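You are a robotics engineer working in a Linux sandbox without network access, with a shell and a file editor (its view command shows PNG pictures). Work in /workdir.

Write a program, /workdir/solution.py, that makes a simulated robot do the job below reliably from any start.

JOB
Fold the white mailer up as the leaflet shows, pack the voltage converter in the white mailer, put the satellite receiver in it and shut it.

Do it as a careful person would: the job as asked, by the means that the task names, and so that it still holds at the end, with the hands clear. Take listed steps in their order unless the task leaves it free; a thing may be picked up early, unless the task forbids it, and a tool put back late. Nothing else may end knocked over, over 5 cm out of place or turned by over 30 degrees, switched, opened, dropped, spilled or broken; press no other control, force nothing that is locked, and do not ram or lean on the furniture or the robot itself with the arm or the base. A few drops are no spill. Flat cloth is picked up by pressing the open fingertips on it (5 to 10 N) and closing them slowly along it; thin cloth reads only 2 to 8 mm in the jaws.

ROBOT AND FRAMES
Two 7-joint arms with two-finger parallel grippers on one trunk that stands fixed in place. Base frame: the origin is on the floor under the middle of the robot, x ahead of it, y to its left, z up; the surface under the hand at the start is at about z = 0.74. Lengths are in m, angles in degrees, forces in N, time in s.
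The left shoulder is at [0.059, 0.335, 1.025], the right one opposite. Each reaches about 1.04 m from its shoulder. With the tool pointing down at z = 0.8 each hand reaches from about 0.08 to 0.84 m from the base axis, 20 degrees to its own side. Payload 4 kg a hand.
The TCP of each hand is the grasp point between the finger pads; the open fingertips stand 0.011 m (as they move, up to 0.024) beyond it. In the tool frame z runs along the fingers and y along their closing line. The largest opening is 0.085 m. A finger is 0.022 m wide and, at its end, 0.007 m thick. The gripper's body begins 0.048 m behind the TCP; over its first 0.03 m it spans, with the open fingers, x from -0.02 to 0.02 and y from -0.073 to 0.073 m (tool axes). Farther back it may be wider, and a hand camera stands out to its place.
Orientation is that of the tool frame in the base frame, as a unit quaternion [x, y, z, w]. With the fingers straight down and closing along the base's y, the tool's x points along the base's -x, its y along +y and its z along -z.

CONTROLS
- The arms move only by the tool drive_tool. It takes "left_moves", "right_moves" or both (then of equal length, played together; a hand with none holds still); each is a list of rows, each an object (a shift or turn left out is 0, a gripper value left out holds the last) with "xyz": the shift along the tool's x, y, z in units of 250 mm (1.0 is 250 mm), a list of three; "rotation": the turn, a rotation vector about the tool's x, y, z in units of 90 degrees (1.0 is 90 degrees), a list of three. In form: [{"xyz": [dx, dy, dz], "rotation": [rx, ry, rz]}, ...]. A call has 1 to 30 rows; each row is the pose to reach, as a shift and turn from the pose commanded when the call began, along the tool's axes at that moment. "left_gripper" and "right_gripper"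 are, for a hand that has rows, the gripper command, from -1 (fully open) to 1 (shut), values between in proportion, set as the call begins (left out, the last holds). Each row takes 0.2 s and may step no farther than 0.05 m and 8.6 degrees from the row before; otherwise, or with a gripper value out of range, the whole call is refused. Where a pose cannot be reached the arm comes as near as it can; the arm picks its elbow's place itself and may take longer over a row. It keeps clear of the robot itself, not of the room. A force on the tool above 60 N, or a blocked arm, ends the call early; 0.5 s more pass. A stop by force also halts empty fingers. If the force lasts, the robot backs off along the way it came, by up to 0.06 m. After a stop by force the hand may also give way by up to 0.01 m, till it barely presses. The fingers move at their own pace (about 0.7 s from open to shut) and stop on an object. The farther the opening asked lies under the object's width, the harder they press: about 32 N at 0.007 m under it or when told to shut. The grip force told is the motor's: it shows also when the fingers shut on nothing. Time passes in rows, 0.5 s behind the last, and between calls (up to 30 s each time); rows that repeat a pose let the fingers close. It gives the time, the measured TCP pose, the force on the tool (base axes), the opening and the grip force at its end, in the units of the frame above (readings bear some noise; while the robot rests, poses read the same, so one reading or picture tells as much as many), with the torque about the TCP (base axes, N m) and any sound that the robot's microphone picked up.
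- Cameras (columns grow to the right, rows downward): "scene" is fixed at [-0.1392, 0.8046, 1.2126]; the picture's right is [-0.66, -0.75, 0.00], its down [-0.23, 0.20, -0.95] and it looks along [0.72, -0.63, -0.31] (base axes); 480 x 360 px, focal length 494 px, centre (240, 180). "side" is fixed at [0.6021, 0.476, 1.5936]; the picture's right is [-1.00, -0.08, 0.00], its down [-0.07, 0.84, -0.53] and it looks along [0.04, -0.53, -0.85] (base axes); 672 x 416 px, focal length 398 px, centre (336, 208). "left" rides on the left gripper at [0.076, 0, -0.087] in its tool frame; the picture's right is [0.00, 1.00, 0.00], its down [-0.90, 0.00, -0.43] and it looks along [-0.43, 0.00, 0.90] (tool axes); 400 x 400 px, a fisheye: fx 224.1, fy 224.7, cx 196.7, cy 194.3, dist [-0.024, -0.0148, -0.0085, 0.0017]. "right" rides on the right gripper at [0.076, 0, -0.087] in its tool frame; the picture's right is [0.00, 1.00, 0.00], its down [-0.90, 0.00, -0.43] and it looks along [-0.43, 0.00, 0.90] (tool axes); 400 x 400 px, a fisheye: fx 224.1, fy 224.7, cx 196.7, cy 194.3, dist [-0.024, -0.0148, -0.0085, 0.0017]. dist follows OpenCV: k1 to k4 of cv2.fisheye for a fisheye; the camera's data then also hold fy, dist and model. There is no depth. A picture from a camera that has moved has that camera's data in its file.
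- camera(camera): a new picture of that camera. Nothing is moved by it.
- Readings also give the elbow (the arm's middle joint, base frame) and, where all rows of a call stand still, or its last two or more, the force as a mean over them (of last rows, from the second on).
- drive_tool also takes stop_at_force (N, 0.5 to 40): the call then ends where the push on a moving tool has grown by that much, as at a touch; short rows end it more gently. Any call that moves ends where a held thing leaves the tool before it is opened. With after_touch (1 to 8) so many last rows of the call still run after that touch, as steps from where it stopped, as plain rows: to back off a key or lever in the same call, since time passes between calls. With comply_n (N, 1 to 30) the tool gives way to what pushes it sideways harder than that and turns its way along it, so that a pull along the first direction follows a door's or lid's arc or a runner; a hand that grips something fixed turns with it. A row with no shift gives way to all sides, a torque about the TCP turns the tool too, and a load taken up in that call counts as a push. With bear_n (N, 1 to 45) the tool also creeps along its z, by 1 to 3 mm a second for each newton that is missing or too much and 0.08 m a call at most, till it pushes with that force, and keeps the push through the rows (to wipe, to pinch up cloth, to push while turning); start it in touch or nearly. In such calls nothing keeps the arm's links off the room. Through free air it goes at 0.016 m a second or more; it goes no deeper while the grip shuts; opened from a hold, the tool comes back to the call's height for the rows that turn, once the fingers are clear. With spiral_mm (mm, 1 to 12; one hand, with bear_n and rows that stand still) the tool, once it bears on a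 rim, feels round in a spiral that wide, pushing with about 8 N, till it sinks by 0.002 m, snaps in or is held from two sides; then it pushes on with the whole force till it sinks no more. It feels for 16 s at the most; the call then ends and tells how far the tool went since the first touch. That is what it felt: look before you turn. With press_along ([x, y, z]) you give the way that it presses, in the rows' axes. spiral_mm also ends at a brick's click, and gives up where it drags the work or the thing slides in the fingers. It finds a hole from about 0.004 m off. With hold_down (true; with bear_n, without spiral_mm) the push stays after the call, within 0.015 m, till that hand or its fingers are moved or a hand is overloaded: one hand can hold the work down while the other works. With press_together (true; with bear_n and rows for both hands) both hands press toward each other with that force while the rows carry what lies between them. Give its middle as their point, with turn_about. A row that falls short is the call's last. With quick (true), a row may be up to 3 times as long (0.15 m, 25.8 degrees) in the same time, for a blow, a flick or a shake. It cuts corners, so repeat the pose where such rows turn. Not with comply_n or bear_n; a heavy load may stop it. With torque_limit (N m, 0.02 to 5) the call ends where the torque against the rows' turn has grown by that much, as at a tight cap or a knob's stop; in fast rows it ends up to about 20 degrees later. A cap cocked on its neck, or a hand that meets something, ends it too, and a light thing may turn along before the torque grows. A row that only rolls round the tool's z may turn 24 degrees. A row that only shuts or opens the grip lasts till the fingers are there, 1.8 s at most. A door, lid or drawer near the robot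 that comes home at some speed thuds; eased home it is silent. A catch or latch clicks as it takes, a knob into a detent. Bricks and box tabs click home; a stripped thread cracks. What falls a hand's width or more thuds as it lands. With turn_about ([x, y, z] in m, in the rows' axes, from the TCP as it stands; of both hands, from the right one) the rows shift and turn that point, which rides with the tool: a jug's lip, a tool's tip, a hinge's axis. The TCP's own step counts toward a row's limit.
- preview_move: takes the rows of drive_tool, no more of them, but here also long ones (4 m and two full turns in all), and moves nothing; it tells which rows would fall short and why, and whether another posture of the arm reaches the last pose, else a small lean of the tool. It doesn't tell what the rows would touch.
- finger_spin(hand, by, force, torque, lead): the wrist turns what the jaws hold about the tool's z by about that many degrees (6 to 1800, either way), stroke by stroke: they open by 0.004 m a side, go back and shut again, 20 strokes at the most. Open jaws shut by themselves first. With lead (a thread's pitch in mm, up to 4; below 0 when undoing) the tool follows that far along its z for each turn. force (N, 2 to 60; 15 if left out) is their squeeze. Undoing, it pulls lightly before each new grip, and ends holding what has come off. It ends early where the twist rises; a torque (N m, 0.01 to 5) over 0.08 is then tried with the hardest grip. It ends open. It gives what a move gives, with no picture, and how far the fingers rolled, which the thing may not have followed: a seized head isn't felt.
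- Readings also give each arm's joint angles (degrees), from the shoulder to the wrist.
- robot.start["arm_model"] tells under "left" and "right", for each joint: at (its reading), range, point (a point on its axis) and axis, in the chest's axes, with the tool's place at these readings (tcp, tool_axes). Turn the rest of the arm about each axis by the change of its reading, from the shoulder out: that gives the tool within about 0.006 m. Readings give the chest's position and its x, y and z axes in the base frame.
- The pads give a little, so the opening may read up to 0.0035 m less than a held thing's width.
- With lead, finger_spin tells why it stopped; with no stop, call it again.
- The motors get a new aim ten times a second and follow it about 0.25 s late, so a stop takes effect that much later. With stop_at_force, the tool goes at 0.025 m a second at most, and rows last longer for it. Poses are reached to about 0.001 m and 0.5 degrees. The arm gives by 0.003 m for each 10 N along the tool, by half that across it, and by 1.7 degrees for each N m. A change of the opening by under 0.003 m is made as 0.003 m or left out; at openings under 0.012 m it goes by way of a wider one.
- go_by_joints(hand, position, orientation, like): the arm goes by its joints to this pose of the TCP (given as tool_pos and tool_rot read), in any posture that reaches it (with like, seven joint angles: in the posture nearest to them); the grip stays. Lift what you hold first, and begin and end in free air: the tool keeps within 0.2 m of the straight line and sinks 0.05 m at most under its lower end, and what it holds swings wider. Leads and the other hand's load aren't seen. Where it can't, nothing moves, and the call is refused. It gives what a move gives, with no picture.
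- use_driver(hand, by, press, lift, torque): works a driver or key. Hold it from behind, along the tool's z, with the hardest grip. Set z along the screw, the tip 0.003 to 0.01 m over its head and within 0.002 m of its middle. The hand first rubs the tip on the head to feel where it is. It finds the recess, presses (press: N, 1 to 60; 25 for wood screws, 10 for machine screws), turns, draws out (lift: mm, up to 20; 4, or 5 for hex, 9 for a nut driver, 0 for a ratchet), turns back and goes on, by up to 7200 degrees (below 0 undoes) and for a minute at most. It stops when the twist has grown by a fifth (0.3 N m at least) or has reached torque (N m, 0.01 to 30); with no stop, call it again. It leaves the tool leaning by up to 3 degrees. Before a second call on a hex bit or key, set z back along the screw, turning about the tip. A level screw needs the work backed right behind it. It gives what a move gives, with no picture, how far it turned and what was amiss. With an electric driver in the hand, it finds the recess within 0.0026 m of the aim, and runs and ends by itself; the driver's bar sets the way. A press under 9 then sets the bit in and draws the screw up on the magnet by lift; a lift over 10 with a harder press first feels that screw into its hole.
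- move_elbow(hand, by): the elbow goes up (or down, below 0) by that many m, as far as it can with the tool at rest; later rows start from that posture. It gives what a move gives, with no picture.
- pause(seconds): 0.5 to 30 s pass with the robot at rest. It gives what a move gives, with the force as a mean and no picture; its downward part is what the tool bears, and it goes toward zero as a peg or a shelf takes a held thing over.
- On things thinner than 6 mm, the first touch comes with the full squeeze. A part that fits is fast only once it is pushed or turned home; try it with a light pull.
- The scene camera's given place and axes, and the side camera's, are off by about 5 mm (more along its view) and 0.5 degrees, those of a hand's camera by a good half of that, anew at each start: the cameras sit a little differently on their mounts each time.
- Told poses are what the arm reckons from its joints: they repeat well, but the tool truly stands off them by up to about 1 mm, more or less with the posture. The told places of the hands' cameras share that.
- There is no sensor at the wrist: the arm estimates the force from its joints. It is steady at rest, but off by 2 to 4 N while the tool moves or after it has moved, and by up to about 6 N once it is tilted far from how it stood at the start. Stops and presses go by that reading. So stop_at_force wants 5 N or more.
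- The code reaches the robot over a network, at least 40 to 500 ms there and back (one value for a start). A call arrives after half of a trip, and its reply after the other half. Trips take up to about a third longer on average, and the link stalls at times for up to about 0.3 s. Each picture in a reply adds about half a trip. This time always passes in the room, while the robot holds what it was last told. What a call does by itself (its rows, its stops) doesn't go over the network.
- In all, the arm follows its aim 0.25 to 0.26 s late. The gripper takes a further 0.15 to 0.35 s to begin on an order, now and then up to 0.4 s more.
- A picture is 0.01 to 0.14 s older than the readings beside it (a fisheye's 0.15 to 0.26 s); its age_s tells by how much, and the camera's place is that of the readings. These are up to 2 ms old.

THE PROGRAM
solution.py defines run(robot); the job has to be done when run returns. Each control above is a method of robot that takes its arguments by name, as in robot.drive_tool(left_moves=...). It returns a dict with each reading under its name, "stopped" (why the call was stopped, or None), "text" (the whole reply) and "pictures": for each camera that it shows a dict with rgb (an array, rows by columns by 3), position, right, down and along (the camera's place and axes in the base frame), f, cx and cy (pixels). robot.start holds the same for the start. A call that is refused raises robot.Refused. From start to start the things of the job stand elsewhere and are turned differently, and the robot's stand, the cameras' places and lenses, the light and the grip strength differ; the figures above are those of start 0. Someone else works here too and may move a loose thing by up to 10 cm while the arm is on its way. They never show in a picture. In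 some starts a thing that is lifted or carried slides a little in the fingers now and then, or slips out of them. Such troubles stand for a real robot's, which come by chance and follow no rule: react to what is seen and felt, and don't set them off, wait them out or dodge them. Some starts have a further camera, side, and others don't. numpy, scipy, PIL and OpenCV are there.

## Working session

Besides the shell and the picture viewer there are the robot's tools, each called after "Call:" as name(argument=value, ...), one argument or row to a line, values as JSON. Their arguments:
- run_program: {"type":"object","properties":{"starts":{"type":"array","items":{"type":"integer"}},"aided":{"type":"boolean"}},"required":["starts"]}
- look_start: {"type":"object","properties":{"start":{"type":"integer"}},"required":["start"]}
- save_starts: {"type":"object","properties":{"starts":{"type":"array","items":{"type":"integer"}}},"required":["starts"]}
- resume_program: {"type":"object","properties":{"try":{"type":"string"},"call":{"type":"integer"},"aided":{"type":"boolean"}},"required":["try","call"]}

Start 0 reads:
time_s: 0.0
left_tool_pos: [0.5118, 0.1818, 0.9946]
left_tool_rot: [0.0, 1.0, 0.0, 0.0]
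left_ft_force: [-0.2, 0.2, 0.4]
left_ft_torque: [-0.04, -0.07, 0.0]
left_grip_width: 0.0853
left_grasp_force: 0.0
left_joint angles: [-11.3, 33.3, -49.4, 82.7, 25.4, 75.6, 140.3]
left_elbow: [0.2808, 0.3822, 1.379]
right_tool_pos: [0.5062, -0.1975, 0.9865]
right_tool_rot: [0.0, 1.0, 0.0, 0.0]
right_ft_force: [0.0, 0.0, 0.0]
right_ft_torque: [0.01, 0.0, 0.0]
right_grip_width: 0.0853
right_grasp_force: 0.2
right_joint angles: [-14.1, 32.7, -50.2, 85.6, 25.6, 73.7, 141.2]
right_elbow: [0.274, -0.3919, 1.3821]
chest position: [0.0002, -0.0, 1.0249]
chest axes: [[1.0, 0.0, 0.0], [0.0, 1.0, 0.0], [0.0, 0.0, 1.0]]
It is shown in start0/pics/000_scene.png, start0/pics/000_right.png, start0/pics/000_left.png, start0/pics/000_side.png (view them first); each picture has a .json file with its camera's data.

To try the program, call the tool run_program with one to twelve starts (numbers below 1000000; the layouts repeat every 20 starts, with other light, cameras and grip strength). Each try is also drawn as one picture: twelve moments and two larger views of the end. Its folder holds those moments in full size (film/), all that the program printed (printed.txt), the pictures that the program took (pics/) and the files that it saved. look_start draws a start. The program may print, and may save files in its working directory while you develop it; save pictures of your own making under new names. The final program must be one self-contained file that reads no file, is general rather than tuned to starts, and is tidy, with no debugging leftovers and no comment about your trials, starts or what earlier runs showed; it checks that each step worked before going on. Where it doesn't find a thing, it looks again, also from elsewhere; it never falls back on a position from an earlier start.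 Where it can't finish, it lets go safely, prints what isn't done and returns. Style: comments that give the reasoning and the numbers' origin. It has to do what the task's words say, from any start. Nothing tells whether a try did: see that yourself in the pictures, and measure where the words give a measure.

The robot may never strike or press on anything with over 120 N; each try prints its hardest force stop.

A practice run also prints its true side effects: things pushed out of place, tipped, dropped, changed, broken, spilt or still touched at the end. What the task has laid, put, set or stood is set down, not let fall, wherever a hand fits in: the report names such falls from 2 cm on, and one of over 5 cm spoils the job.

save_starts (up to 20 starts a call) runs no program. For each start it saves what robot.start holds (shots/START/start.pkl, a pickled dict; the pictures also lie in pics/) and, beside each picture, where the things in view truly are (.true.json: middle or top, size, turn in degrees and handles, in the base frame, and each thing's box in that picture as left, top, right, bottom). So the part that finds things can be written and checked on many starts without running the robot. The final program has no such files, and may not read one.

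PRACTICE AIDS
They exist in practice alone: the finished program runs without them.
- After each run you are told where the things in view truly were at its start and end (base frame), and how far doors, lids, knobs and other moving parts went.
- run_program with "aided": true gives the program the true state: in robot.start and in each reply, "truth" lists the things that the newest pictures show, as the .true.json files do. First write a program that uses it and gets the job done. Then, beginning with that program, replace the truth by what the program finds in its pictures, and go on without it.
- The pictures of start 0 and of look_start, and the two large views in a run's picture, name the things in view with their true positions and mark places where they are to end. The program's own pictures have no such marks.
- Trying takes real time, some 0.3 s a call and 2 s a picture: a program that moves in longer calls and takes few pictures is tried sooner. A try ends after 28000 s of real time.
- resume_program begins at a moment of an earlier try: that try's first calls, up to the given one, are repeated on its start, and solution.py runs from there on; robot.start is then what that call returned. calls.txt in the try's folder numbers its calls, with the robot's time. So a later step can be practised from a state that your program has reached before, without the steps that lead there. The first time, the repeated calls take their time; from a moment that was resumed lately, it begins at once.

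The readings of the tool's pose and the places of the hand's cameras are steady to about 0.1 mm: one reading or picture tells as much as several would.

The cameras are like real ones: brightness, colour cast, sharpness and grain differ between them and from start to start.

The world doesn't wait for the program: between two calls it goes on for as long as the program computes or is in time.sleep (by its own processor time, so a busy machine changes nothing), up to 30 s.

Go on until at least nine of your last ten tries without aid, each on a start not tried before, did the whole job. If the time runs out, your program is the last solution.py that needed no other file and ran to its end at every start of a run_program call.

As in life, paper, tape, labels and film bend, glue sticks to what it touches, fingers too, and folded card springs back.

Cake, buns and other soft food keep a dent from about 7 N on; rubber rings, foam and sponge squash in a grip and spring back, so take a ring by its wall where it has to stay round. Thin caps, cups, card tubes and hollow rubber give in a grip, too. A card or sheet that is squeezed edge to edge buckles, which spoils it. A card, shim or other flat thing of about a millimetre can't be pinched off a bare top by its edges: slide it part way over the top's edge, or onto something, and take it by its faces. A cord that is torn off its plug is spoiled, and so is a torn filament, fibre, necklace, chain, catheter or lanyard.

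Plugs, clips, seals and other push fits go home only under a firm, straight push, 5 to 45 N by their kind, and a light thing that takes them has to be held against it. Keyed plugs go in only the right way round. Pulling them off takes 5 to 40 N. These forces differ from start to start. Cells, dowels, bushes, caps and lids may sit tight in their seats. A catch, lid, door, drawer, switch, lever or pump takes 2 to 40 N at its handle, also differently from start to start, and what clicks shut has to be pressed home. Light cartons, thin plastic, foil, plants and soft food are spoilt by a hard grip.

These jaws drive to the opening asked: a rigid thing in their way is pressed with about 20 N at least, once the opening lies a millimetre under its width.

```bash
cd /workdir; ls -laR . | head -50; cat start0/pics/*.json; nproc; free -g; python3 -c "import sys, numpy, scipy, cv2, PIL; print(sys.version, numpy.__version__, scipy.__version__, cv2.__version__)"
```

```text
.:
total 16
drwxr-xr-x  4 agent agent 4096 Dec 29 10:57 .
drwxr-xr-x 22 root  root  4096 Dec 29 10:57 ..
drwxr-xr-x  2 agent agent 4096 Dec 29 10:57 pics
drwxr-xr-x  3 agent agent 4096 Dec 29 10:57 start0

./pics:
total 8
drwxr-xr-x 2 agent agent 4096 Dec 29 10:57 .
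drwxr-xr-x 4 agent agent 4096 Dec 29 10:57 ..

./start0:
total 12
drwxr-xr-x 3 agent agent 4096 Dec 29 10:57 .
drwxr-xr-x 4 agent agent 4096 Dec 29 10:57 ..
drwxr-xr-x 2 agent agent 4096 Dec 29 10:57 pics

./start0/pics:
total 1280
drwxr-xr-x 2 agent agent   4096 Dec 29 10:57 .
drwxr-xr-x 3 agent agent   4096 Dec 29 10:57 ..
-rw-r--r-- 1 agent agent    272 Jan  1  1970 000_left.json
-rw-r--r-- 1 agent agent 253023 Jan  1  1970 000_left.png
-rw-r--r-- 1 agent agent    273 Jan  1  1970 000_right.json
-rw-r--r-- 1 agent agent 266572 Jan  1  1970 000_right.png
-rw-r--r-- 1 agent agent    199 Jan  1  1970 000_scene.json
-rw-r--r-- 1 agent agent 293133 Jan  1  1970 000_scene.png
-rw-r--r-- 1 agent agent    198 Jan  1  1970 000_side.json
-rw-r--r-- 1 agent agent 464482 Jan  1  1970 000_side.png
{"position": [0.435, 0.182, 1.0807], "right": [-0.0004, 1.0, -0.0006], "down": [0.9026, 0.0006, 0.4305], "along": [0.4305, -0.0004, -0.9026], "f": 224.1, "cx": 196.7, "cy": 194.3, "fy": 224.7, "dist": [-0.024, -0.0148, -0.0085, 0.0017], "model": "fisheye", "age_s": 0.199}{"position": [0.4302, -0.1976, 1.0713], "right": [0.0001, 1.0, 0.0007], "down": [0.9027, -0.0003, 0.4302], "along": [0.4302, 0.0005, -0.9027], "f": 224.1, "cx": 196.7, "cy": 194.3, "fy": 224.7, "dist": [-0.024, -0.0148, -0.0085, 0.0017], "model": "fisheye", "age_s": 0.207}{"position": [-0.1392, 0.8046, 1.2126], "right": [-0.6592, -0.7519, 0.0], "down": [-0.2321, 0.2035, -0.9512], "along": [0.7152, -0.627, -0.3087], "f": 494.5, "cx": 240.0, "cy": 180.0, "age_s": 0.102}{"position": [0.6021, 0.476, 1.5936], "right": [-0.9967, -0.0811, 0.0], "down": [-0.0686, 0.8439, -0.5321], "along": [0.0431, -0.5304, -0.8467], "f": 398.3, "cx": 336.0, "cy": 208.0, "age_s": 0.094}2
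               total        used        free      shared  buff/cache   available
Mem:               3           0           3           0           0           3
Swap:              0           0           0
3.13.15 (main, Aug  5 2026, 12:25:43) [GCC 15.3.0] 2.3.5 1.16.1 4.12.0
```

View /workdir/start0/pics/000_scene.png

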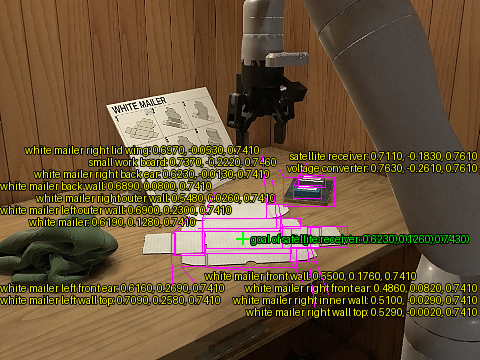

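View /workdir/start0/pics/000_side.png

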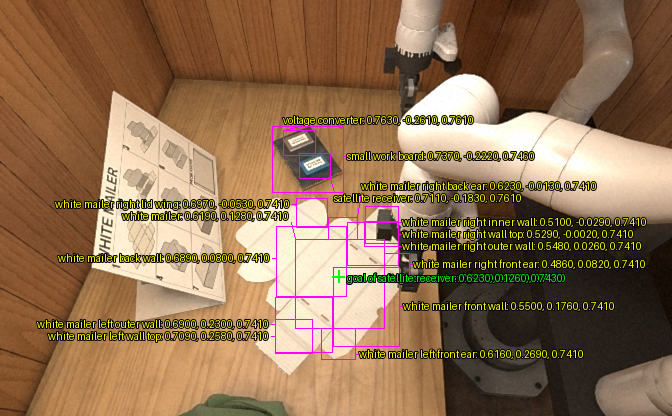

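View /workdir/start0/pics/000_left.png

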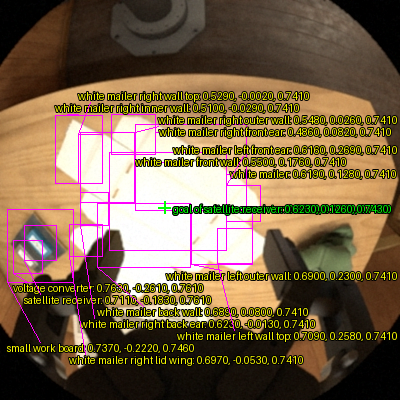

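View /workdir/start0/pics/000_right.png

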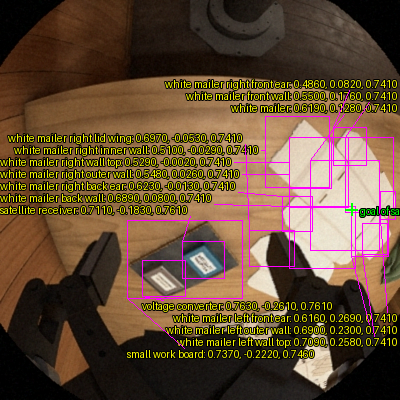

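Call:
save_starts(
  starts=[0,1,2,3,4,5,6,7,8,9,10,11,12,13,14,15,16,17,18,19],
)

```text
shots/0: start.pkl, pics/000_scene.true.json, pics/000_right.true.json, pics/000_left.true.json, pics/000_side.true.json
shots/1: start.pkl, pics/000_scene.true.json, pics/000_right.true.json, pics/000_left.true.json, pics/000_side.true.json
shots/2: start.pkl, pics/000_scene.true.json, pics/000_right.true.json, pics/000_left.true.json, pics/000_side.true.json
shots/3: start.pkl, pics/000_scene.true.json, pics/000_right.true.json, pics/000_left.true.json, pics/000_side.true.json
shots/4: start.pkl, pics/000_scene.true.json, pics/000_right.true.json, pics/000_left.true.json, pics/000_side.true.json
shots/5: start.pkl, pics/000_scene.true.json, pics/000_right.true.json, pics/000_left.true.json, pics/000_side.true.json
shots/6: start.pkl, pics/000_scene.true.json, pics/000_right.true.json, pics/000_left.true.json, pics/000_side.true.json
shots/7: start.pkl, pics/000_scene.true.json, pics/000_right.true.json, pics/000_left.true.json, pics/000_side.true.json
shots/8: start.pkl, pics/000_scene.true.json, pics/000_right.true.json, pics/000_left.true.json, pics/000_side.true.json
shots/9: start.pkl, pics/000_scene.true.json, pics/000_right.true.json, pics/000_left.true.json, pics/000_side.true.json
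shots/10: start.pkl, pics/000_scene.true.json, pics/000_right.true.json, pics/000_left.true.json, pics/000_side.true.json
shots/11: start.pkl, pics/000_scene.true.json, pics/000_right.true.json, pics/000_left.true.json, pics/000_side.true.json
shots/12: start.pkl, pics/000_scene.true.json, pics/000_right.true.json, pics/000_left.true.json, pics/000_side.true.json
shots/13: start.pkl, pics/000_scene.true.json, pics/000_right.true.json, pics/000_left.true.json, pics/000_side.true.json
shots/14: start.pkl, pics/000_scene.true.json, pics/000_right.true.json, pics/000_left.true.json, pics/000_side.true.json
shots/15: start.pkl, pics/000_scene.true.json, pics/000_right.true.json, pics/000_left.true.json, pics/000_side.true.json
shots/16: start.pkl, pics/000_scene.true.json, pics/000_right.true.json, pics/000_left.true.json, pics/000_side.true.json
shots/17: start.pkl, pics/000_scene.true.json, pics/000_right.true.json, pics/000_left.true.json, pics/000_side.true.json
shots/18: start.pkl, pics/000_scene.true.json, pics/000_right.true.json, pics/000_left.true.json, pics/000_side.true.json
shots/19: start.pkl, pics/000_scene.true.json, pics/000_right.true.json, pics/000_left.true.json, pics/000_side.true.json
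```

```bash
cd /workdir; ls shots/0 shots/0/pics; cat shots/0/pics/000_side.true.json; echo; python3 -c "
import pickle
s=pickle.load(open('shots/0/start.pkl','rb'))
for k,v in s.items():
    if k=='pictures':
        for c,p in v.items(): print(c,{a:(b if a!='rgb' else b.shape) for a,b in p.items()})
    else: print(k, v)
"
```

```text
shots/0:
pics
start.pkl

shots/0/pics:
000_left.json
000_left.png
000_left.true.json
000_right.json
000_right.png
000_right.true.json
000_scene.json
000_scene.png
000_scene.true.json
000_side.json
000_side.png
000_side.true.json
{"time_s": 0.0, "things": [{"name": "white mailer", "centre": [0.619, 0.128, 0.741], "size": [0.186, 0.108, 0.003], "yaw": -125.0, "tilt": 0, "foot_top_z": [0.74, 0.743], "box": [295, 239, 384, 328]}, {"name": "voltage converter", "centre": [0.763, -0.261, 0.761], "size": [0.074, 0.052, 0.018], "yaw": 34.0, "tilt": 0, "foot_top_z": [0.752, 0.77], "box": [283, 130, 315, 155]}, {"name": "white mailer inside", "top": [0.623, 0.126, 0.743], "size": [0.142, 0.081], "yaw": -125.0}, {"name": "satellite receiver", "centre": [0.711, -0.183, 0.761], "size": [0.07, 0.048, 0.018], "yaw": 34.0, "tilt": 0, "foot_top_z": [0.752, 0.77], "box": [299, 153, 330, 178]}, {"name": "white mailer front wall", "centre": [0.55, 0.176, 0.741], "moves": "turns", "axis": [0.57, 0.82, 0.0], "pivot": [0.575, 0.159, 0.741], "now": 0.0, "shut_open": [90.0, 0.0], "box": [333, 267, 399, 346]}, {"name": "white mailer right front ear", "centre": [0.486, 0.082, 0.741], "handles": [[0.479, 0.065, 0.741]], "moves": "turns", "axis": [-0.82, 0.57, 0.0], "pivot": [0.498, 0.103, 0.741], "now": -0.0, "shut_open": [90.0, 0.0], "box": [384, 253, 409, 278]}, {"name": "white mailer left front ear", "centre": [0.616, 0.269, 0.741], "handles": [[0.629, 0.282, 0.741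]], "moves": "turns", "axis": [0.82, -0.57, 0.0], "pivot": [0.6, 0.251, 0.741], "now": -0.0, "shut_open": [90.0, 0.0], "box": [321, 328, 355, 359]}, {"name": "white mailer right inner wall", "centre": [0.51, -0.029, 0.741], "handles": [[0.497, -0.047, 0.741]], "moves": "turns", "axis": [-0.82, 0.57, 0.0], "pivot": [0.527, -0.004, 0.741], "now": 0.0, "shut_open": [90.0, 0.0], "box": [365, 206, 398, 243]}, {"name": "white mailer right outer wall", "centre": [0.548, 0.026, 0.741], "moves": "turns", "axis": [-0.82, 0.57, 0.0], "pivot": [0.566, 0.051, 0.741], "now": -0.0, "shut_open": [90.0, 0.0], "box": [347, 222, 398, 265]}, {"name": "white mailer left outer wall", "centre": [0.69, 0.23, 0.741], "moves": "turns", "axis": [0.82, -0.57, 0.0], "pivot": [0.672, 0.205, 0.741], "now": -0.0, "shut_open": [90.0, 0.0], "box": [275, 297, 332, 352]}, {"name": "white mailer right wall top", "centre": [0.529, -0.002, 0.741], "moves": "turns", "axis": [-0.82, 0.57, 0.0], "pivot": [0.531, 0.001, 0.741], "now": 0.0, "shut_open": [90.0, 0.0], "box": [364, 221, 398, 246]}, {"name": "white mailer back wall", "centre": [0.689, 0.08, 0.741], "moves": "turns", "axis": [-0.57, -0.82, 0.0], "pivot": [0.664, 0.097, 0.741], "now": -0.0, "shut_open": [90.0, 0.0], "box": [276, 226, 346, 296]}, {"name": "white mailer right back ear", "centre": [0.623, -0.013, 0.741], "handles": [[0.609, -0.025, 0.741]], "moves": "turns", "axis": [-0.82, 0.57, 0.0], "pivot": [0.638, 0.006, 0.741], "now": 0.0, "shut_open": [90.0, 0.0], "box": [328, 217, 357, 239]}, {"name": "white mailer left wall top", "centre": [0.709, 0.258, 0.741], "moves": "turns", "axis": [0.82, -0.57, 0.0], "pivot": [0.707, 0.255, 0.741], "now": 0.0, "shut_open": [90.0, 0.0], "box": [275, 319, 312, 353]}, {"name": "small work board", "centre": [0.737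, -0.222, 0.746], "size": [0.12, 0.19, 0.012], "yaw": 34.0, "tilt": 0, "foot_top_z": [0.74, 0.752], "box": [272, 126, 343, 192]}, {"name": "white mailer right lid wing", "centre": [0.697, -0.053, 0.741], "handles": [[0.694, -0.077, 0.741]], "moves": "turns", "axis": [-0.82, 0.57, 0.0], "pivot": [0.709, -0.034, 0.741], "now": 0.0, "shut_open": [90.0, 0.0], "box": [296, 198, 327, 227]}]}
stopped None
text time_s: 0.0
left_tool_pos: [0.5118, 0.1818, 0.9946]
left_tool_rot: [0.0, 1.0, 0.0, 0.0]
left_ft_force: [-0.2, 0.2, 0.4]
left_ft_torque: [-0.04, -0.07, 0.0]
left_grip_width: 0.0853
left_grasp_force: 0.0
left_joint angles: [-11.3, 33.3, -49.4, 82.7, 25.4, 75.6, 140.3]
left_elbow: [0.2808, 0.3822, 1.379]
right_tool_pos: [0.5062, -0.1975, 0.9865]
right_tool_rot: [0.0, 1.0, 0.0, 0.0]
right_ft_force: [0.0, 0.0, 0.0]
right_ft_torque: [0.01, 0.0, 0.0]
right_grip_width: 0.0853
right_grasp_force: 0.2
right_joint angles: [-14.1, 32.7, -50.2, 85.6, 25.6, 73.7, 141.2]
right_elbow: [0.274, -0.3919, 1.3821]
chest position: [0.0002, -0.0, 1.0249]
chest axes: [[1.0, 0.0, 0.0], [0.0, 1.0, 0.0], [0.0, 0.0, 1.0]]
time_s 0.0
left_tool_pos [0.5118, 0.1818, 0.9946]
left_tool_rot [0.0, 1.0, 0.0, 0.0]
left_ft_force [-0.2, 0.2, 0.4]
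left_ft_torque [-0.04, -0.07, 0.0]
left_grip_width 0.0853
left_grasp_force 0.0
left_joint angles [-11.3, 33.3, -49.4, 82.7, 25.4, 75.6, 140.3]
left_elbow [0.2808, 0.3822, 1.379]
right_tool_pos [0.5062, -0.1975, 0.9865]
right_tool_rot [0.0, 1.0, 0.0, 0.0]
right_ft_force [0.0, 0.0, 0.0]
right_ft_torque [0.01, 0.0, 0.0]
right_grip_width 0.0853
right_grasp_force 0.2
right_joint angles [-14.1, 32.7, -50.2, 85.6, 25.6, 73.7, 141.2]
right_elbow [0.274, -0.3919, 1.3821]
chest position [0.0002, -0.0, 1.0249]
chest axes [[1.0, 0.0, 0.0], [0.0, 1.0, 0.0], [0.0, 0.0, 1.0]]
scene {'position': array([-0.1392,  0.8046,  1.2126]), 'right': array([-0.6592, -0.7519,  0.    ]), 'down': array([-0.2321,  0.2035, -0.9512]), 'along': array([ 0.7152, -0.627 , -0.3087]), 'f': 494.5, 'cx': 240.0, 'cy': 180.0, 'age_s': 0.102, 'rgb': (360, 480, 3)}
right {'position': array([ 0.4302, -0.1976,  1.0713]), 'right': array([1.e-04, 1.e+00, 7.e-04]), 'down': array([ 9.027e-01, -3.000e-04,  4.302e-01]), 'along': array([ 4.302e-01,  5.000e-04, -9.027e-01]), 'f': 224.1, 'cx': 196.7, 'cy': 194.3, 'fy': 224.7, 'dist': array([-0.024 , -0.0148, -0.0085,  0.0017]), 'model': 'fisheye', 'age_s': 0.207, 'rgb': (400, 400, 3)}
left {'position': array([0.435 , 0.182 , 1.0807]), 'right': array([-4.e-04,  1.e+00, -6.e-04]), 'down': array([9.026e-01, 6.000e-04, 4.305e-01]), 'along': array([ 4.305e-01, -4.000e-04, -9.026e-01]), 'f': 224.1, 'cx': 196.7, 'cy': 194.3, 'fy': 224.7, 'dist': array([-0.024 , -0.0148, -0.0085,  0.0017]), 'model': 'fisheye', 'age_s': 0.199, 'rgb': (400, 400, 3)}
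side {'position': array([0.6021, 0.476 , 1.5936]), 'right': array([-0.9967, -0.0811,  0.    ]), 'down': array([-0.0686,  0.8439, -0.5321]), 'along': array([ 0.0431, -0.5304, -0.8467]), 'f': 398.3, 'cx': 336.0, 'cy': 208.0, 'age_s': 0.094, 'rgb': (416, 672, 3)}
arm_model {'left': {'at': [-11.28, 33.29, -49.37, 82.67, 25.43, 75.63, 140.26], 'range': [[-175.0, 175.0], [-126.0, 126.0], [-175.0, 175.0], [2.0, 145.0], [-175.0, 175.0], [-117.0, 117.0], [-175.0, 175.0]], 'point': [[0.06, 0.33, -0.1284], [0.0589, 0.3353, 0.0], [0.1709, 0.3641, 0.1759], [0.281, 0.3818, 0.3544], [0.4332, 0.248, 0.3054], [0.5121, 0.1823, 0.2791], [0.5119, 0.182, 0.1117]], 'axis': [[0.0, 0.0, -1.0], [-0.1957, 0.9807, 0.0], [0.5382, 0.1074, 0.8359], [0.4948, 0.7627, -0.4165], [0.7454, -0.6189, -0.2478], [0.6387, 0.7695, -0.0006], [0.0, -0.0007, -1.0]], 'slides': [False, False, False, False, False, False, False], 'tcp': [0.5119, 0.1819, -0.0304], 'tool_axes': [[-1.0, -0.0009, 0.0], [-0.0009, 1.0, -0.0007], [0.0, -0.0007, -1.0]]}, 'right': {'at': [-14.09, 32.68, -50.16, 85.64, 25.58, 73.69, 141.2], 'range': [[-175.0, 175.0], [-126.0, 126.0], [-175.0, 175.0], [2.0, 145.0], [-175.0, 175.0], [-117.0, 117.0], [-175.0, 175.0]], 'point': [[0.06, -0.33, -0.1284], [0.0587, -0.3352, 0.0], [0.1673, -0.3691, 0.1771], [0.2745, -0.3918, 0.3568], [0.4273, -0.2614, 0.3009], [0.5064, -0.1975, 0.2712], [0.5063, -0.1974, 0.1037]], 'axis': [[0.0, 0.0, 1.0], [0.2435, 0.9699, 0.0], [-0.5236, 0.1315, -0.8417], [-0.4708, 0.7788, 0.4145], [-0.7478, -0.6016, 0.2808], [-0.6268, 0.7792, 0.0001], [0.0001, -0.0001, 1.0]], 'slides': [False, False, False, False, False, False, False], 'tcp': [0.5063, -0.1974, -0.0383], 'tool_axes': [[-1.0, -0.0001, 0.0001], [-0.0001, 1.0, 0.0001], [-0.0001, 0.0001, -1.0]]}}
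```

```bash
cd /workdir; mkdir -p v; cat > tools_common.py <<'E'
import pickle, json, glob, numpy as np, cv2
def load(s):
    return pickle.load(open(f'/workdir/shots/{s}/start.pkl','rb'))
def truth(s):
    d={}
    for f in glob.glob(f'/workdir/shots/{s}/pics/*.true.json'):
        for t in json.load(open(f))['things']:
            d[t['name']]=t
    return d
def save(name,rgb):
    cv2.imwrite('/workdir/v/'+name, cv2.cvtColor(rgb,cv2.COLOR_RGB2BGR))
E
python3 -c "
from tools_common import *
s=load(0)
save('a.png',cv2.resize(s['pictures']['side']['rgb'],None,fx=2.2,fy=2.2,interpolation=cv2.INTER_CUBIC))
save('b.png',cv2.resize(s['pictures']['scene']['rgb'],None,fx=3,fy=3,interpolation=cv2.INTER_CUBIC))
for i in range(20):
    t=truth(i); s=load(i)
    print(i,list(s['pictures']), s['left_tool_pos'],s['right_tool_pos'], s['chest position'])
    for n,v in t.items():
        if 'moves' not in v: print('    ',n,v.get('centre',v.get('top')),v['size'],v['yaw'])
"
```

```text
0 ['scene', 'right', 'left', 'side'] [0.5118, 0.1818, 0.9946] [0.5062, -0.1975, 0.9865] [0.0002, -0.0, 1.0249]
     white mailer [0.619, 0.128, 0.741] [0.186, 0.108, 0.003] -125.0
     voltage converter [0.763, -0.261, 0.761] [0.074, 0.052, 0.018] 34.0
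     white mailer inside [0.623, 0.126, 0.743] [0.142, 0.081] -125.0
     satellite receiver [0.711, -0.183, 0.761] [0.07, 0.048, 0.018] 34.0
     small work board [0.737, -0.222, 0.746] [0.12, 0.19, 0.012] 34.0
1 ['scene', 'right', 'left', 'side'] [0.4481, 0.1058, 1.0705] [0.4628, -0.2847, 1.0725] [0.0, 0.0001, 1.0247]
     white mailer [0.512, 0.056, 0.741] [0.186, 0.108, 0.003] -76.0
     voltage converter [0.772, -0.283, 0.761] [0.074, 0.052, 0.018] 105.0
     white mailer inside [0.516, 0.057, 0.743] [0.142, 0.081] -76.0
     satellite receiver [0.682, -0.307, 0.761] [0.07, 0.048, 0.018] 105.0
2 ['scene', 'right', 'left', 'side'] [0.4583, 0.04, 0.9779] [0.4698, -0.4637, 1.0265] [0.0001, -0.0001, 1.0248]
     white mailer [0.372, 0.013, 0.741] [0.186, 0.108, 0.003] -109.0
     voltage converter [0.496, -0.371, 0.761] [0.074, 0.052, 0.018] -45.0
     white mailer inside [0.376, 0.012, 0.743] [0.142, 0.081] -109.0
     satellite receiver [0.562, -0.304, 0.761] [0.07, 0.048, 0.018] -45.0
3 ['scene', 'right', 'left', 'side'] [0.4577, 0.0387, 0.9964] [0.4735, -0.3678, 1.0695] [-0.0, 0.0001, 1.025]
     white mailer [0.4, 0.043, 0.741] [0.186, 0.108, 0.003] -96.0
     voltage converter [0.489, -0.274, 0.761] [0.074, 0.052, 0.018] 149.0
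     white mailer inside [0.404, 0.043, 0.743] [0.142, 0.081] -96.0
     satellite receiver [0.441, -0.355, 0.761] [0.07, 0.048, 0.018] 149.0
4 ['scene', 'right', 'left', 'side'] [0.4523, 0.0871, 1.0453] [0.4587, -0.2915, 1.0261] [0.0, 0.0002, 1.0249]
     white mailer [0.368, 0.089, 0.741] [0.186, 0.108, 0.003] -97.0
     voltage converter [0.596, -0.269, 0.761] [0.074, 0.052, 0.018] 116.0
     white mailer inside [0.372, 0.088, 0.743] [0.142, 0.081] -97.0
     satellite receiver [0.512, -0.311, 0.761] [0.07, 0.048, 0.018] 116.0
     small work board [0.554, -0.29, 0.746] [0.12, 0.19, 0.012] 116.0
5 ['scene', 'right', 'left', 'side'] [0.5042, 0.2027, 0.9763] [0.4555, -0.2968, 1.0345] [0.0, -0.0001, 1.0249]
     white mailer [0.464, 0.137, 0.741] [0.186, 0.108, 0.003] -36.0
     voltage converter [0.644, -0.366, 0.761] [0.074, 0.052, 0.018] -16.0
     white mailer inside [0.467, 0.14, 0.743] [0.142, 0.081] -36.0
     satellite receiver [0.67, -0.276, 0.761] [0.07, 0.048, 0.018] -16.0
6 ['scene', 'right', 'left', 'side'] [0.3741, 0.0355, 1.0343] [0.5507, -0.3188, 0.9887] [-0.0001, 0.0001, 1.0247]
     white mailer [0.382, 0.066, 0.741] [0.186, 0.108, 0.003] -80.0
     voltage converter [0.53, -0.381, 0.761] [0.074, 0.052, 0.018] -14.0
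     white mailer inside [0.386, 0.067, 0.743] [0.142, 0.081] -80.0
     satellite receiver [0.554, -0.289, 0.761] [0.07, 0.048, 0.018] -14.0
     small work board [0.542, -0.335, 0.746] [0.12, 0.19, 0.012] -14.0
7 ['scene', 'right', 'left', 'side'] [0.5129, 0.1791, 0.9995] [0.4898, -0.2351, 1.0016] [0.0001, -0.0001, 1.0248]
     white mailer [0.466, 0.104, 0.741] [0.186, 0.108, 0.003] -74.0
     voltage converter [0.559, -0.351, 0.761] [0.074, 0.052, 0.018] -30.0
     white mailer inside [0.469, 0.105, 0.743] [0.142, 0.081] -74.0
     satellite receiver [0.605, -0.269, 0.761] [0.07, 0.048, 0.018] -30.0
     small work board [0.582, -0.31, 0.746] [0.12, 0.19, 0.012] -30.0
8 ['scene', 'right', 'left', 'side'] [0.4349, 0.1498, 1.0814] [0.4562, -0.2946, 1.0505] [0.0001, -0.0001, 1.0246]
     white mailer [0.499, 0.051, 0.741] [0.186, 0.108, 0.003] -114.0
     voltage converter [0.661, -0.251, 0.761] [0.074, 0.052, 0.018] 74.0
     white mailer inside [0.503, 0.05, 0.743] [0.142, 0.081] -114.0
     satellite receiver [0.57, -0.225, 0.761] [0.07, 0.048, 0.018] 74.0
     small work board [0.615, -0.238, 0.746] [0.12, 0.19, 0.012] 74.0
9 ['scene', 'right', 'left', 'side'] [0.5175, 0.1658, 1.0047] [0.4911, -0.2332, 0.9922] [0.0001, -0.0001, 1.0247]
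     white mailer [0.614, 0.058, 0.741] [0.186, 0.108, 0.003] -94.0
     voltage converter [0.677, -0.231, 0.761] [0.074, 0.052, 0.018] -120.0
     white mailer inside [0.618, 0.058, 0.743] [0.142, 0.081] -94.0
     satellite receiver [0.758, -0.277, 0.761] [0.07, 0.048, 0.018] -120.0
     small work board [0.718, -0.254, 0.746] [0.12, 0.19, 0.012] -120.0
10 ['scene', 'right', 'left', 'side'] [0.5071, 0.194, 1.0441] [0.5004, -0.211, 1.0135] [-0.0, 0.0001, 1.0249]
     white mailer [0.423, 0.143, 0.741] [0.186, 0.108, 0.003] -97.0
     voltage converter [0.467, -0.343, 0.761] [0.074, 0.052, 0.018] 28.0
     white mailer inside [0.427, 0.143, 0.743] [0.142, 0.081] -97.0
     satellite receiver [0.423, -0.26, 0.761] [0.07, 0.048, 0.018] 28.0
     small work board [0.445, -0.301, 0.746] [0.12, 0.19, 0.012] 28.0
11 ['scene', 'right', 'left', 'side'] [0.4556, 0.0605, 0.9886] [0.5159, -0.3599, 1.0075] [-0.0001, -0.0002, 1.0246]
     white mailer [0.379, 0.042, 0.741] [0.186, 0.108, 0.003] -94.0
     voltage converter [0.43, -0.269, 0.761] [0.074, 0.052, 0.018] -129.0
     white mailer inside [0.383, 0.041, 0.743] [0.142, 0.081] -94.0
     satellite receiver [0.503, -0.328, 0.761] [0.07, 0.048, 0.018] -129.0
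     small work board [0.467, -0.298, 0.746] [0.12, 0.19, 0.012] -129.0
12 ['scene', 'right', 'left', 'side'] [0.4441, 0.1209, 1.0486] [0.4418, -0.3169, 1.0775] [-0.0002, -0.0001, 1.0248]
     white mailer [0.423, 0.003, 0.741] [0.186, 0.108, 0.003] -70.0
     voltage converter [0.638, -0.275, 0.761] [0.074, 0.052, 0.018] 116.0
     white mailer inside [0.427, 0.004, 0.743] [0.142, 0.081] -70.0
     satellite receiver [0.553, -0.316, 0.761] [0.07, 0.048, 0.018] 116.0
     small work board [0.596, -0.296, 0.746] [0.12, 0.19, 0.012] 116.0
13 ['scene', 'right', 'left', 'side'] [0.5284, 0.1253, 0.9898] [0.542, -0.315, 0.9892] [0.0001, -0.0001, 1.0248]
     white mailer [0.373, 0.066, 0.741] [0.186, 0.108, 0.003] -85.0
     voltage converter [0.327, -0.341, 0.761] [0.074, 0.052, 0.018] -43.0
     white mailer inside [0.377, 0.067, 0.743] [0.142, 0.081] -85.0
     satellite receiver [0.392, -0.272, 0.761] [0.07, 0.048, 0.018] -43.0
     small work board [0.359, -0.306, 0.746] [0.12, 0.19, 0.012] -43.0
14 ['scene', 'right', 'left', 'side'] [0.4533, 0.0764, 1.0818] [0.4785, -0.4304, 0.9967] [0.0001, 0.0002, 1.0249]
     white mailer [0.352, 0.044, 0.741] [0.186, 0.108, 0.003] -126.0
     voltage converter [0.43, -0.382, 0.761] [0.074, 0.052, 0.018] 1.0
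     white mailer inside [0.355, 0.042, 0.743] [0.142, 0.081] -126.0
     satellite receiver [0.427, -0.288, 0.761] [0.07, 0.048, 0.018] 1.0
     small work board [0.428, -0.335, 0.746] [0.12, 0.19, 0.012] 1.0
15 ['scene', 'right', 'left', 'side'] [0.4527, 0.0812, 1.0646] [0.4767, -0.2612, 1.0757] [-0.0, 0.0, 1.0248]
     white mailer [0.376, 0.112, 0.741] [0.186, 0.108, 0.003] -67.0
     voltage converter [0.342, -0.322, 0.761] [0.074, 0.052, 0.018] -79.0
     white mailer inside [0.379, 0.114, 0.743] [0.142, 0.081] -67.0
     satellite receiver [0.434, -0.304, 0.761] [0.07, 0.048, 0.018] -79.0
     small work board [0.388, -0.313, 0.746] [0.12, 0.19, 0.012] -79.0
16 ['scene', 'right', 'left', 'side'] [0.5025, 0.2054, 1.0284] [0.4613, -0.2871, 1.0477] [0.0, 0.0002, 1.0247]
     white mailer [0.529, 0.061, 0.741] [0.186, 0.108, 0.003] -129.0
     voltage converter [0.687, -0.228, 0.761] [0.074, 0.052, 0.018] -106.0
     white mailer inside [0.532, 0.059, 0.743] [0.142, 0.081] -129.0
     satellite receiver [0.777, -0.254, 0.761] [0.07, 0.048, 0.018] -106.0
17 ['scene', 'right', 'left', 'side'] [0.4533, 0.0772, 1.0348] [0.489, -0.2363, 1.043] [-0.0001, -0.0001, 1.025]
     white mailer [0.505, 0.076, 0.741] [0.186, 0.108, 0.003] -126.0
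     voltage converter [0.537, -0.27, 0.761] [0.074, 0.052, 0.018] 108.0
     white mailer inside [0.509, 0.074, 0.743] [0.142, 0.081] -126.0
     satellite receiver [0.448, -0.3, 0.761] [0.07, 0.048, 0.018] 108.0
     small work board [0.492, -0.285, 0.746] [0.12, 0.19, 0.012] 108.0
18 ['scene', 'right', 'left', 'side'] [0.4538, 0.0693, 1.0277] [0.4691, -0.2764, 1.0657] [-0.0001, 0.0001, 1.0248]
     white mailer [0.419, 0.081, 0.741] [0.186, 0.108, 0.003] -125.0
     voltage converter [0.373, -0.324, 0.761] [0.074, 0.052, 0.018] 40.0
     white mailer inside [0.423, 0.078, 0.743] [0.142, 0.081] -125.0
     satellite receiver [0.312, -0.253, 0.761] [0.07, 0.048, 0.018] 40.0
19 ['scene', 'right', 'left', 'side'] [0.5349, 0.0962, 0.9935] [0.548, -0.3619, 0.9748] [-0.0001, 0.0, 1.025]
     white mailer [0.469, -0.017, 0.741] [0.186, 0.108, 0.003] -119.0
     voltage converter [0.63, -0.291, 0.761] [0.074, 0.052, 0.018] -149.0
     white mailer inside [0.473, -0.019, 0.743] [0.142, 0.081] -119.0
     satellite receiver [0.678, -0.371, 0.761] [0.07, 0.048, 0.018] -149.0
     small work board [0.654, -0.331, 0.746] [0.12, 0.19, 0.012] -149.0
```

View /workdir/v/a.png

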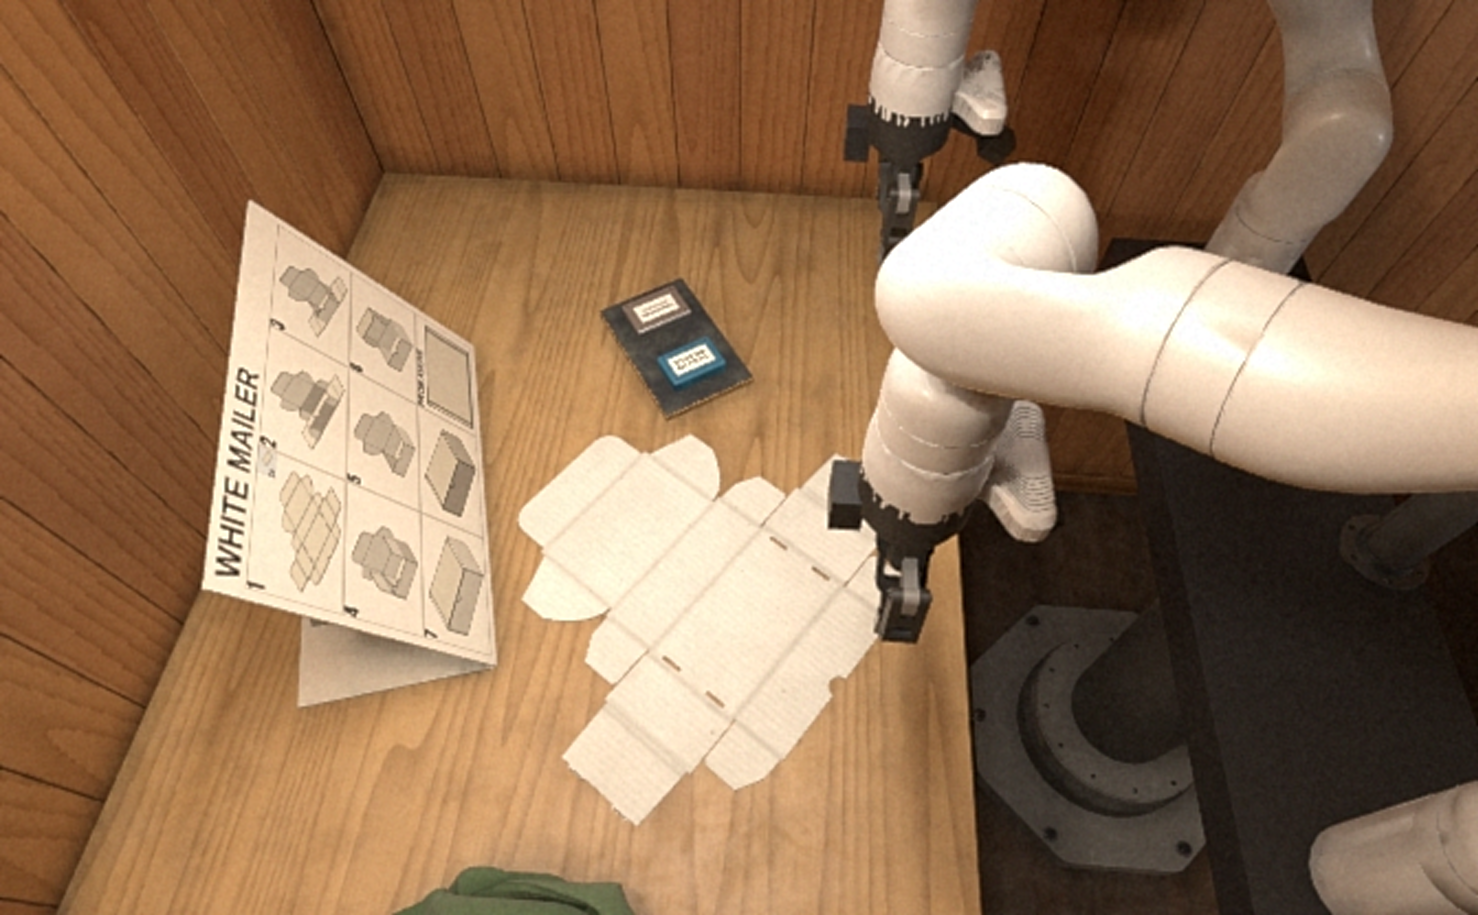

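View /workdir/v/b.png

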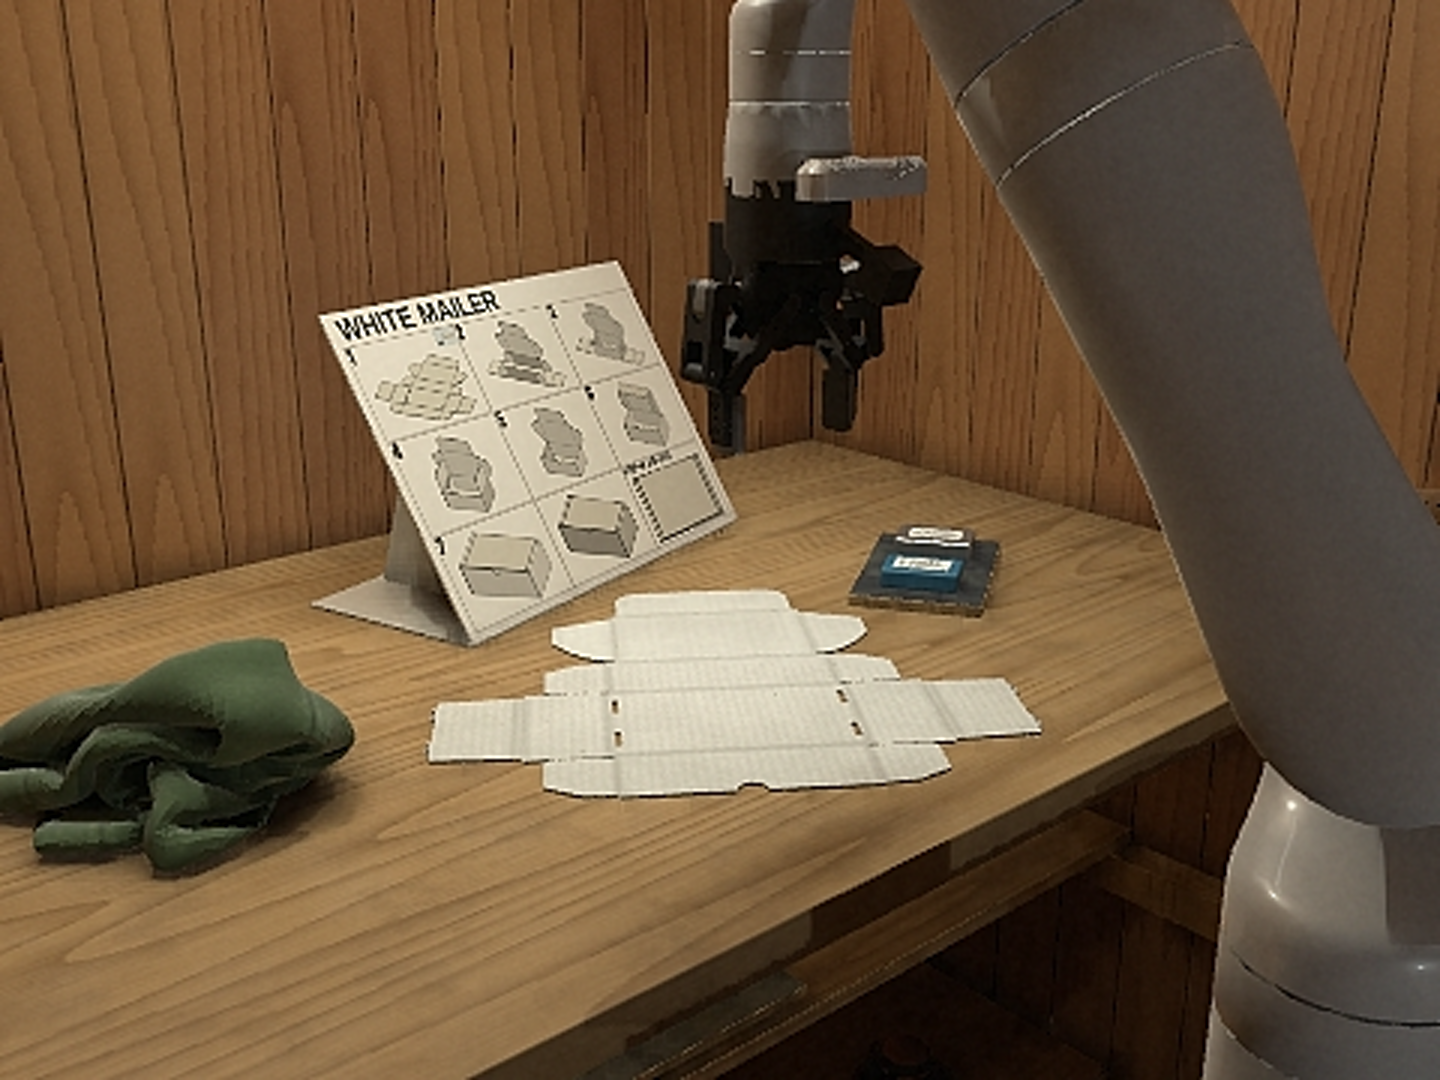

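```bash
cd /workdir; python3 -c "
from tools_common import *
for k in range(4):
    ims=[]
    for i in range(k*5,k*5+5):
        s=load(i)
        a=s['pictures']['side']['rgb']; b=s['pictures']['scene']['rgb']; c=s['pictures']['left']['rgb']
        print(i,a.shape,b.shape,c.shape, s['pictures']['side']['position'], s['pictures']['scene']['position'])
        H=400
        r=lambda x: cv2.resize(x,(int(x.shape[1]*H/x.shape[0]),H))
        im=np.hstack([r(a),r(b),r(c)])
        im=cv2.resize(im,(1580,400))
        cv2.putText(im,str(i),(5,30),0,1,(255,255,0),2)
        ims.append(im)
    save(f'all{k}.png',np.vstack(ims))
"
```

```text
0 (416, 672, 3) (360, 480, 3) (400, 400, 3) [0.6021 0.476  1.5936] [-0.1392  0.8046  1.2126]
1 (416, 672, 3) (360, 480, 3) (400, 400, 3) [0.0144 0.9595 2.035 ] [0.345  0.7285 1.2118]
2 (416, 672, 3) (360, 480, 3) (400, 400, 3) [0.6947 0.5911 1.8598] [-0.0198  0.8837  1.3979]
3 (416, 672, 3) (360, 480, 3) (400, 400, 3) [0.2026 1.283  1.795 ] [0.3422 0.7899 1.0903]
4 (416, 672, 3) (360, 480, 3) (400, 400, 3) [0.1364 1.3031 1.8018] [0.0622 0.7138 1.2148]
5 (416, 672, 3) (360, 480, 3) (400, 400, 3) [0.2139 0.766  1.8523] [0.0936 0.7079 1.2553]
6 (416, 672, 3) (360, 480, 3) (400, 400, 3) [0.6797 0.4806 1.5409] [-0.0168  0.6709  1.0428]
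7 (416, 672, 3) (360, 480, 3) (400, 400, 3) [-0.1751  1.1871  1.753 ] [0.2915 1.1066 1.3369]
8 (416, 672, 3) (360, 480, 3) (400, 400, 3) [-0.0712  1.1474  1.7627] [0.0907 0.6221 1.1456]
9 (416, 672, 3) (360, 480, 3) (400, 400, 3) [0.3698 0.6895 1.792 ] [0.5089 0.7594 1.0968]
10 (416, 672, 3) (360, 480, 3) (400, 400, 3) [-0.047   0.8209  1.7237] [-0.6313  1.1468  1.3436]
11 (416, 672, 3) (360, 480, 3) (400, 400, 3) [-0.0576  1.256   1.6819] [0.302  0.7119 1.2541]
12 (416, 672, 3) (360, 480, 3) (400, 400, 3) [-0.2475  1.0947  1.7127] [0.2581 0.6763 1.2297]
13 (416, 672, 3) (360, 480, 3) (400, 400, 3) [-0.0385 -0.4398  1.5553] [0.1385 0.7631 1.0885]
14 (416, 672, 3) (360, 480, 3) (400, 400, 3) [0.7857 0.3879 1.5332] [0.2805 0.7044 1.2659]
15 (416, 672, 3) (360, 480, 3) (400, 400, 3) [0.2922 1.3131 1.8907] [0.4704 0.8304 1.2393]
16 (416, 672, 3) (360, 480, 3) (400, 400, 3) [1.0023 0.43   1.4843] [0.2987 0.7025 1.1094]
17 (416, 672, 3) (360, 480, 3) (400, 400, 3) [-0.2156  0.8988  2.0583] [0.195  0.7307 1.2592]
18 (416, 672, 3) (360, 480, 3) (400, 400, 3) [-0.0377  0.806   1.7016] [0.0586 0.7547 1.0989]
19 (416, 672, 3) (360, 480, 3) (400, 400, 3) [0.9648 0.6195 1.8211] [0.5609 0.7321 1.2164]
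```

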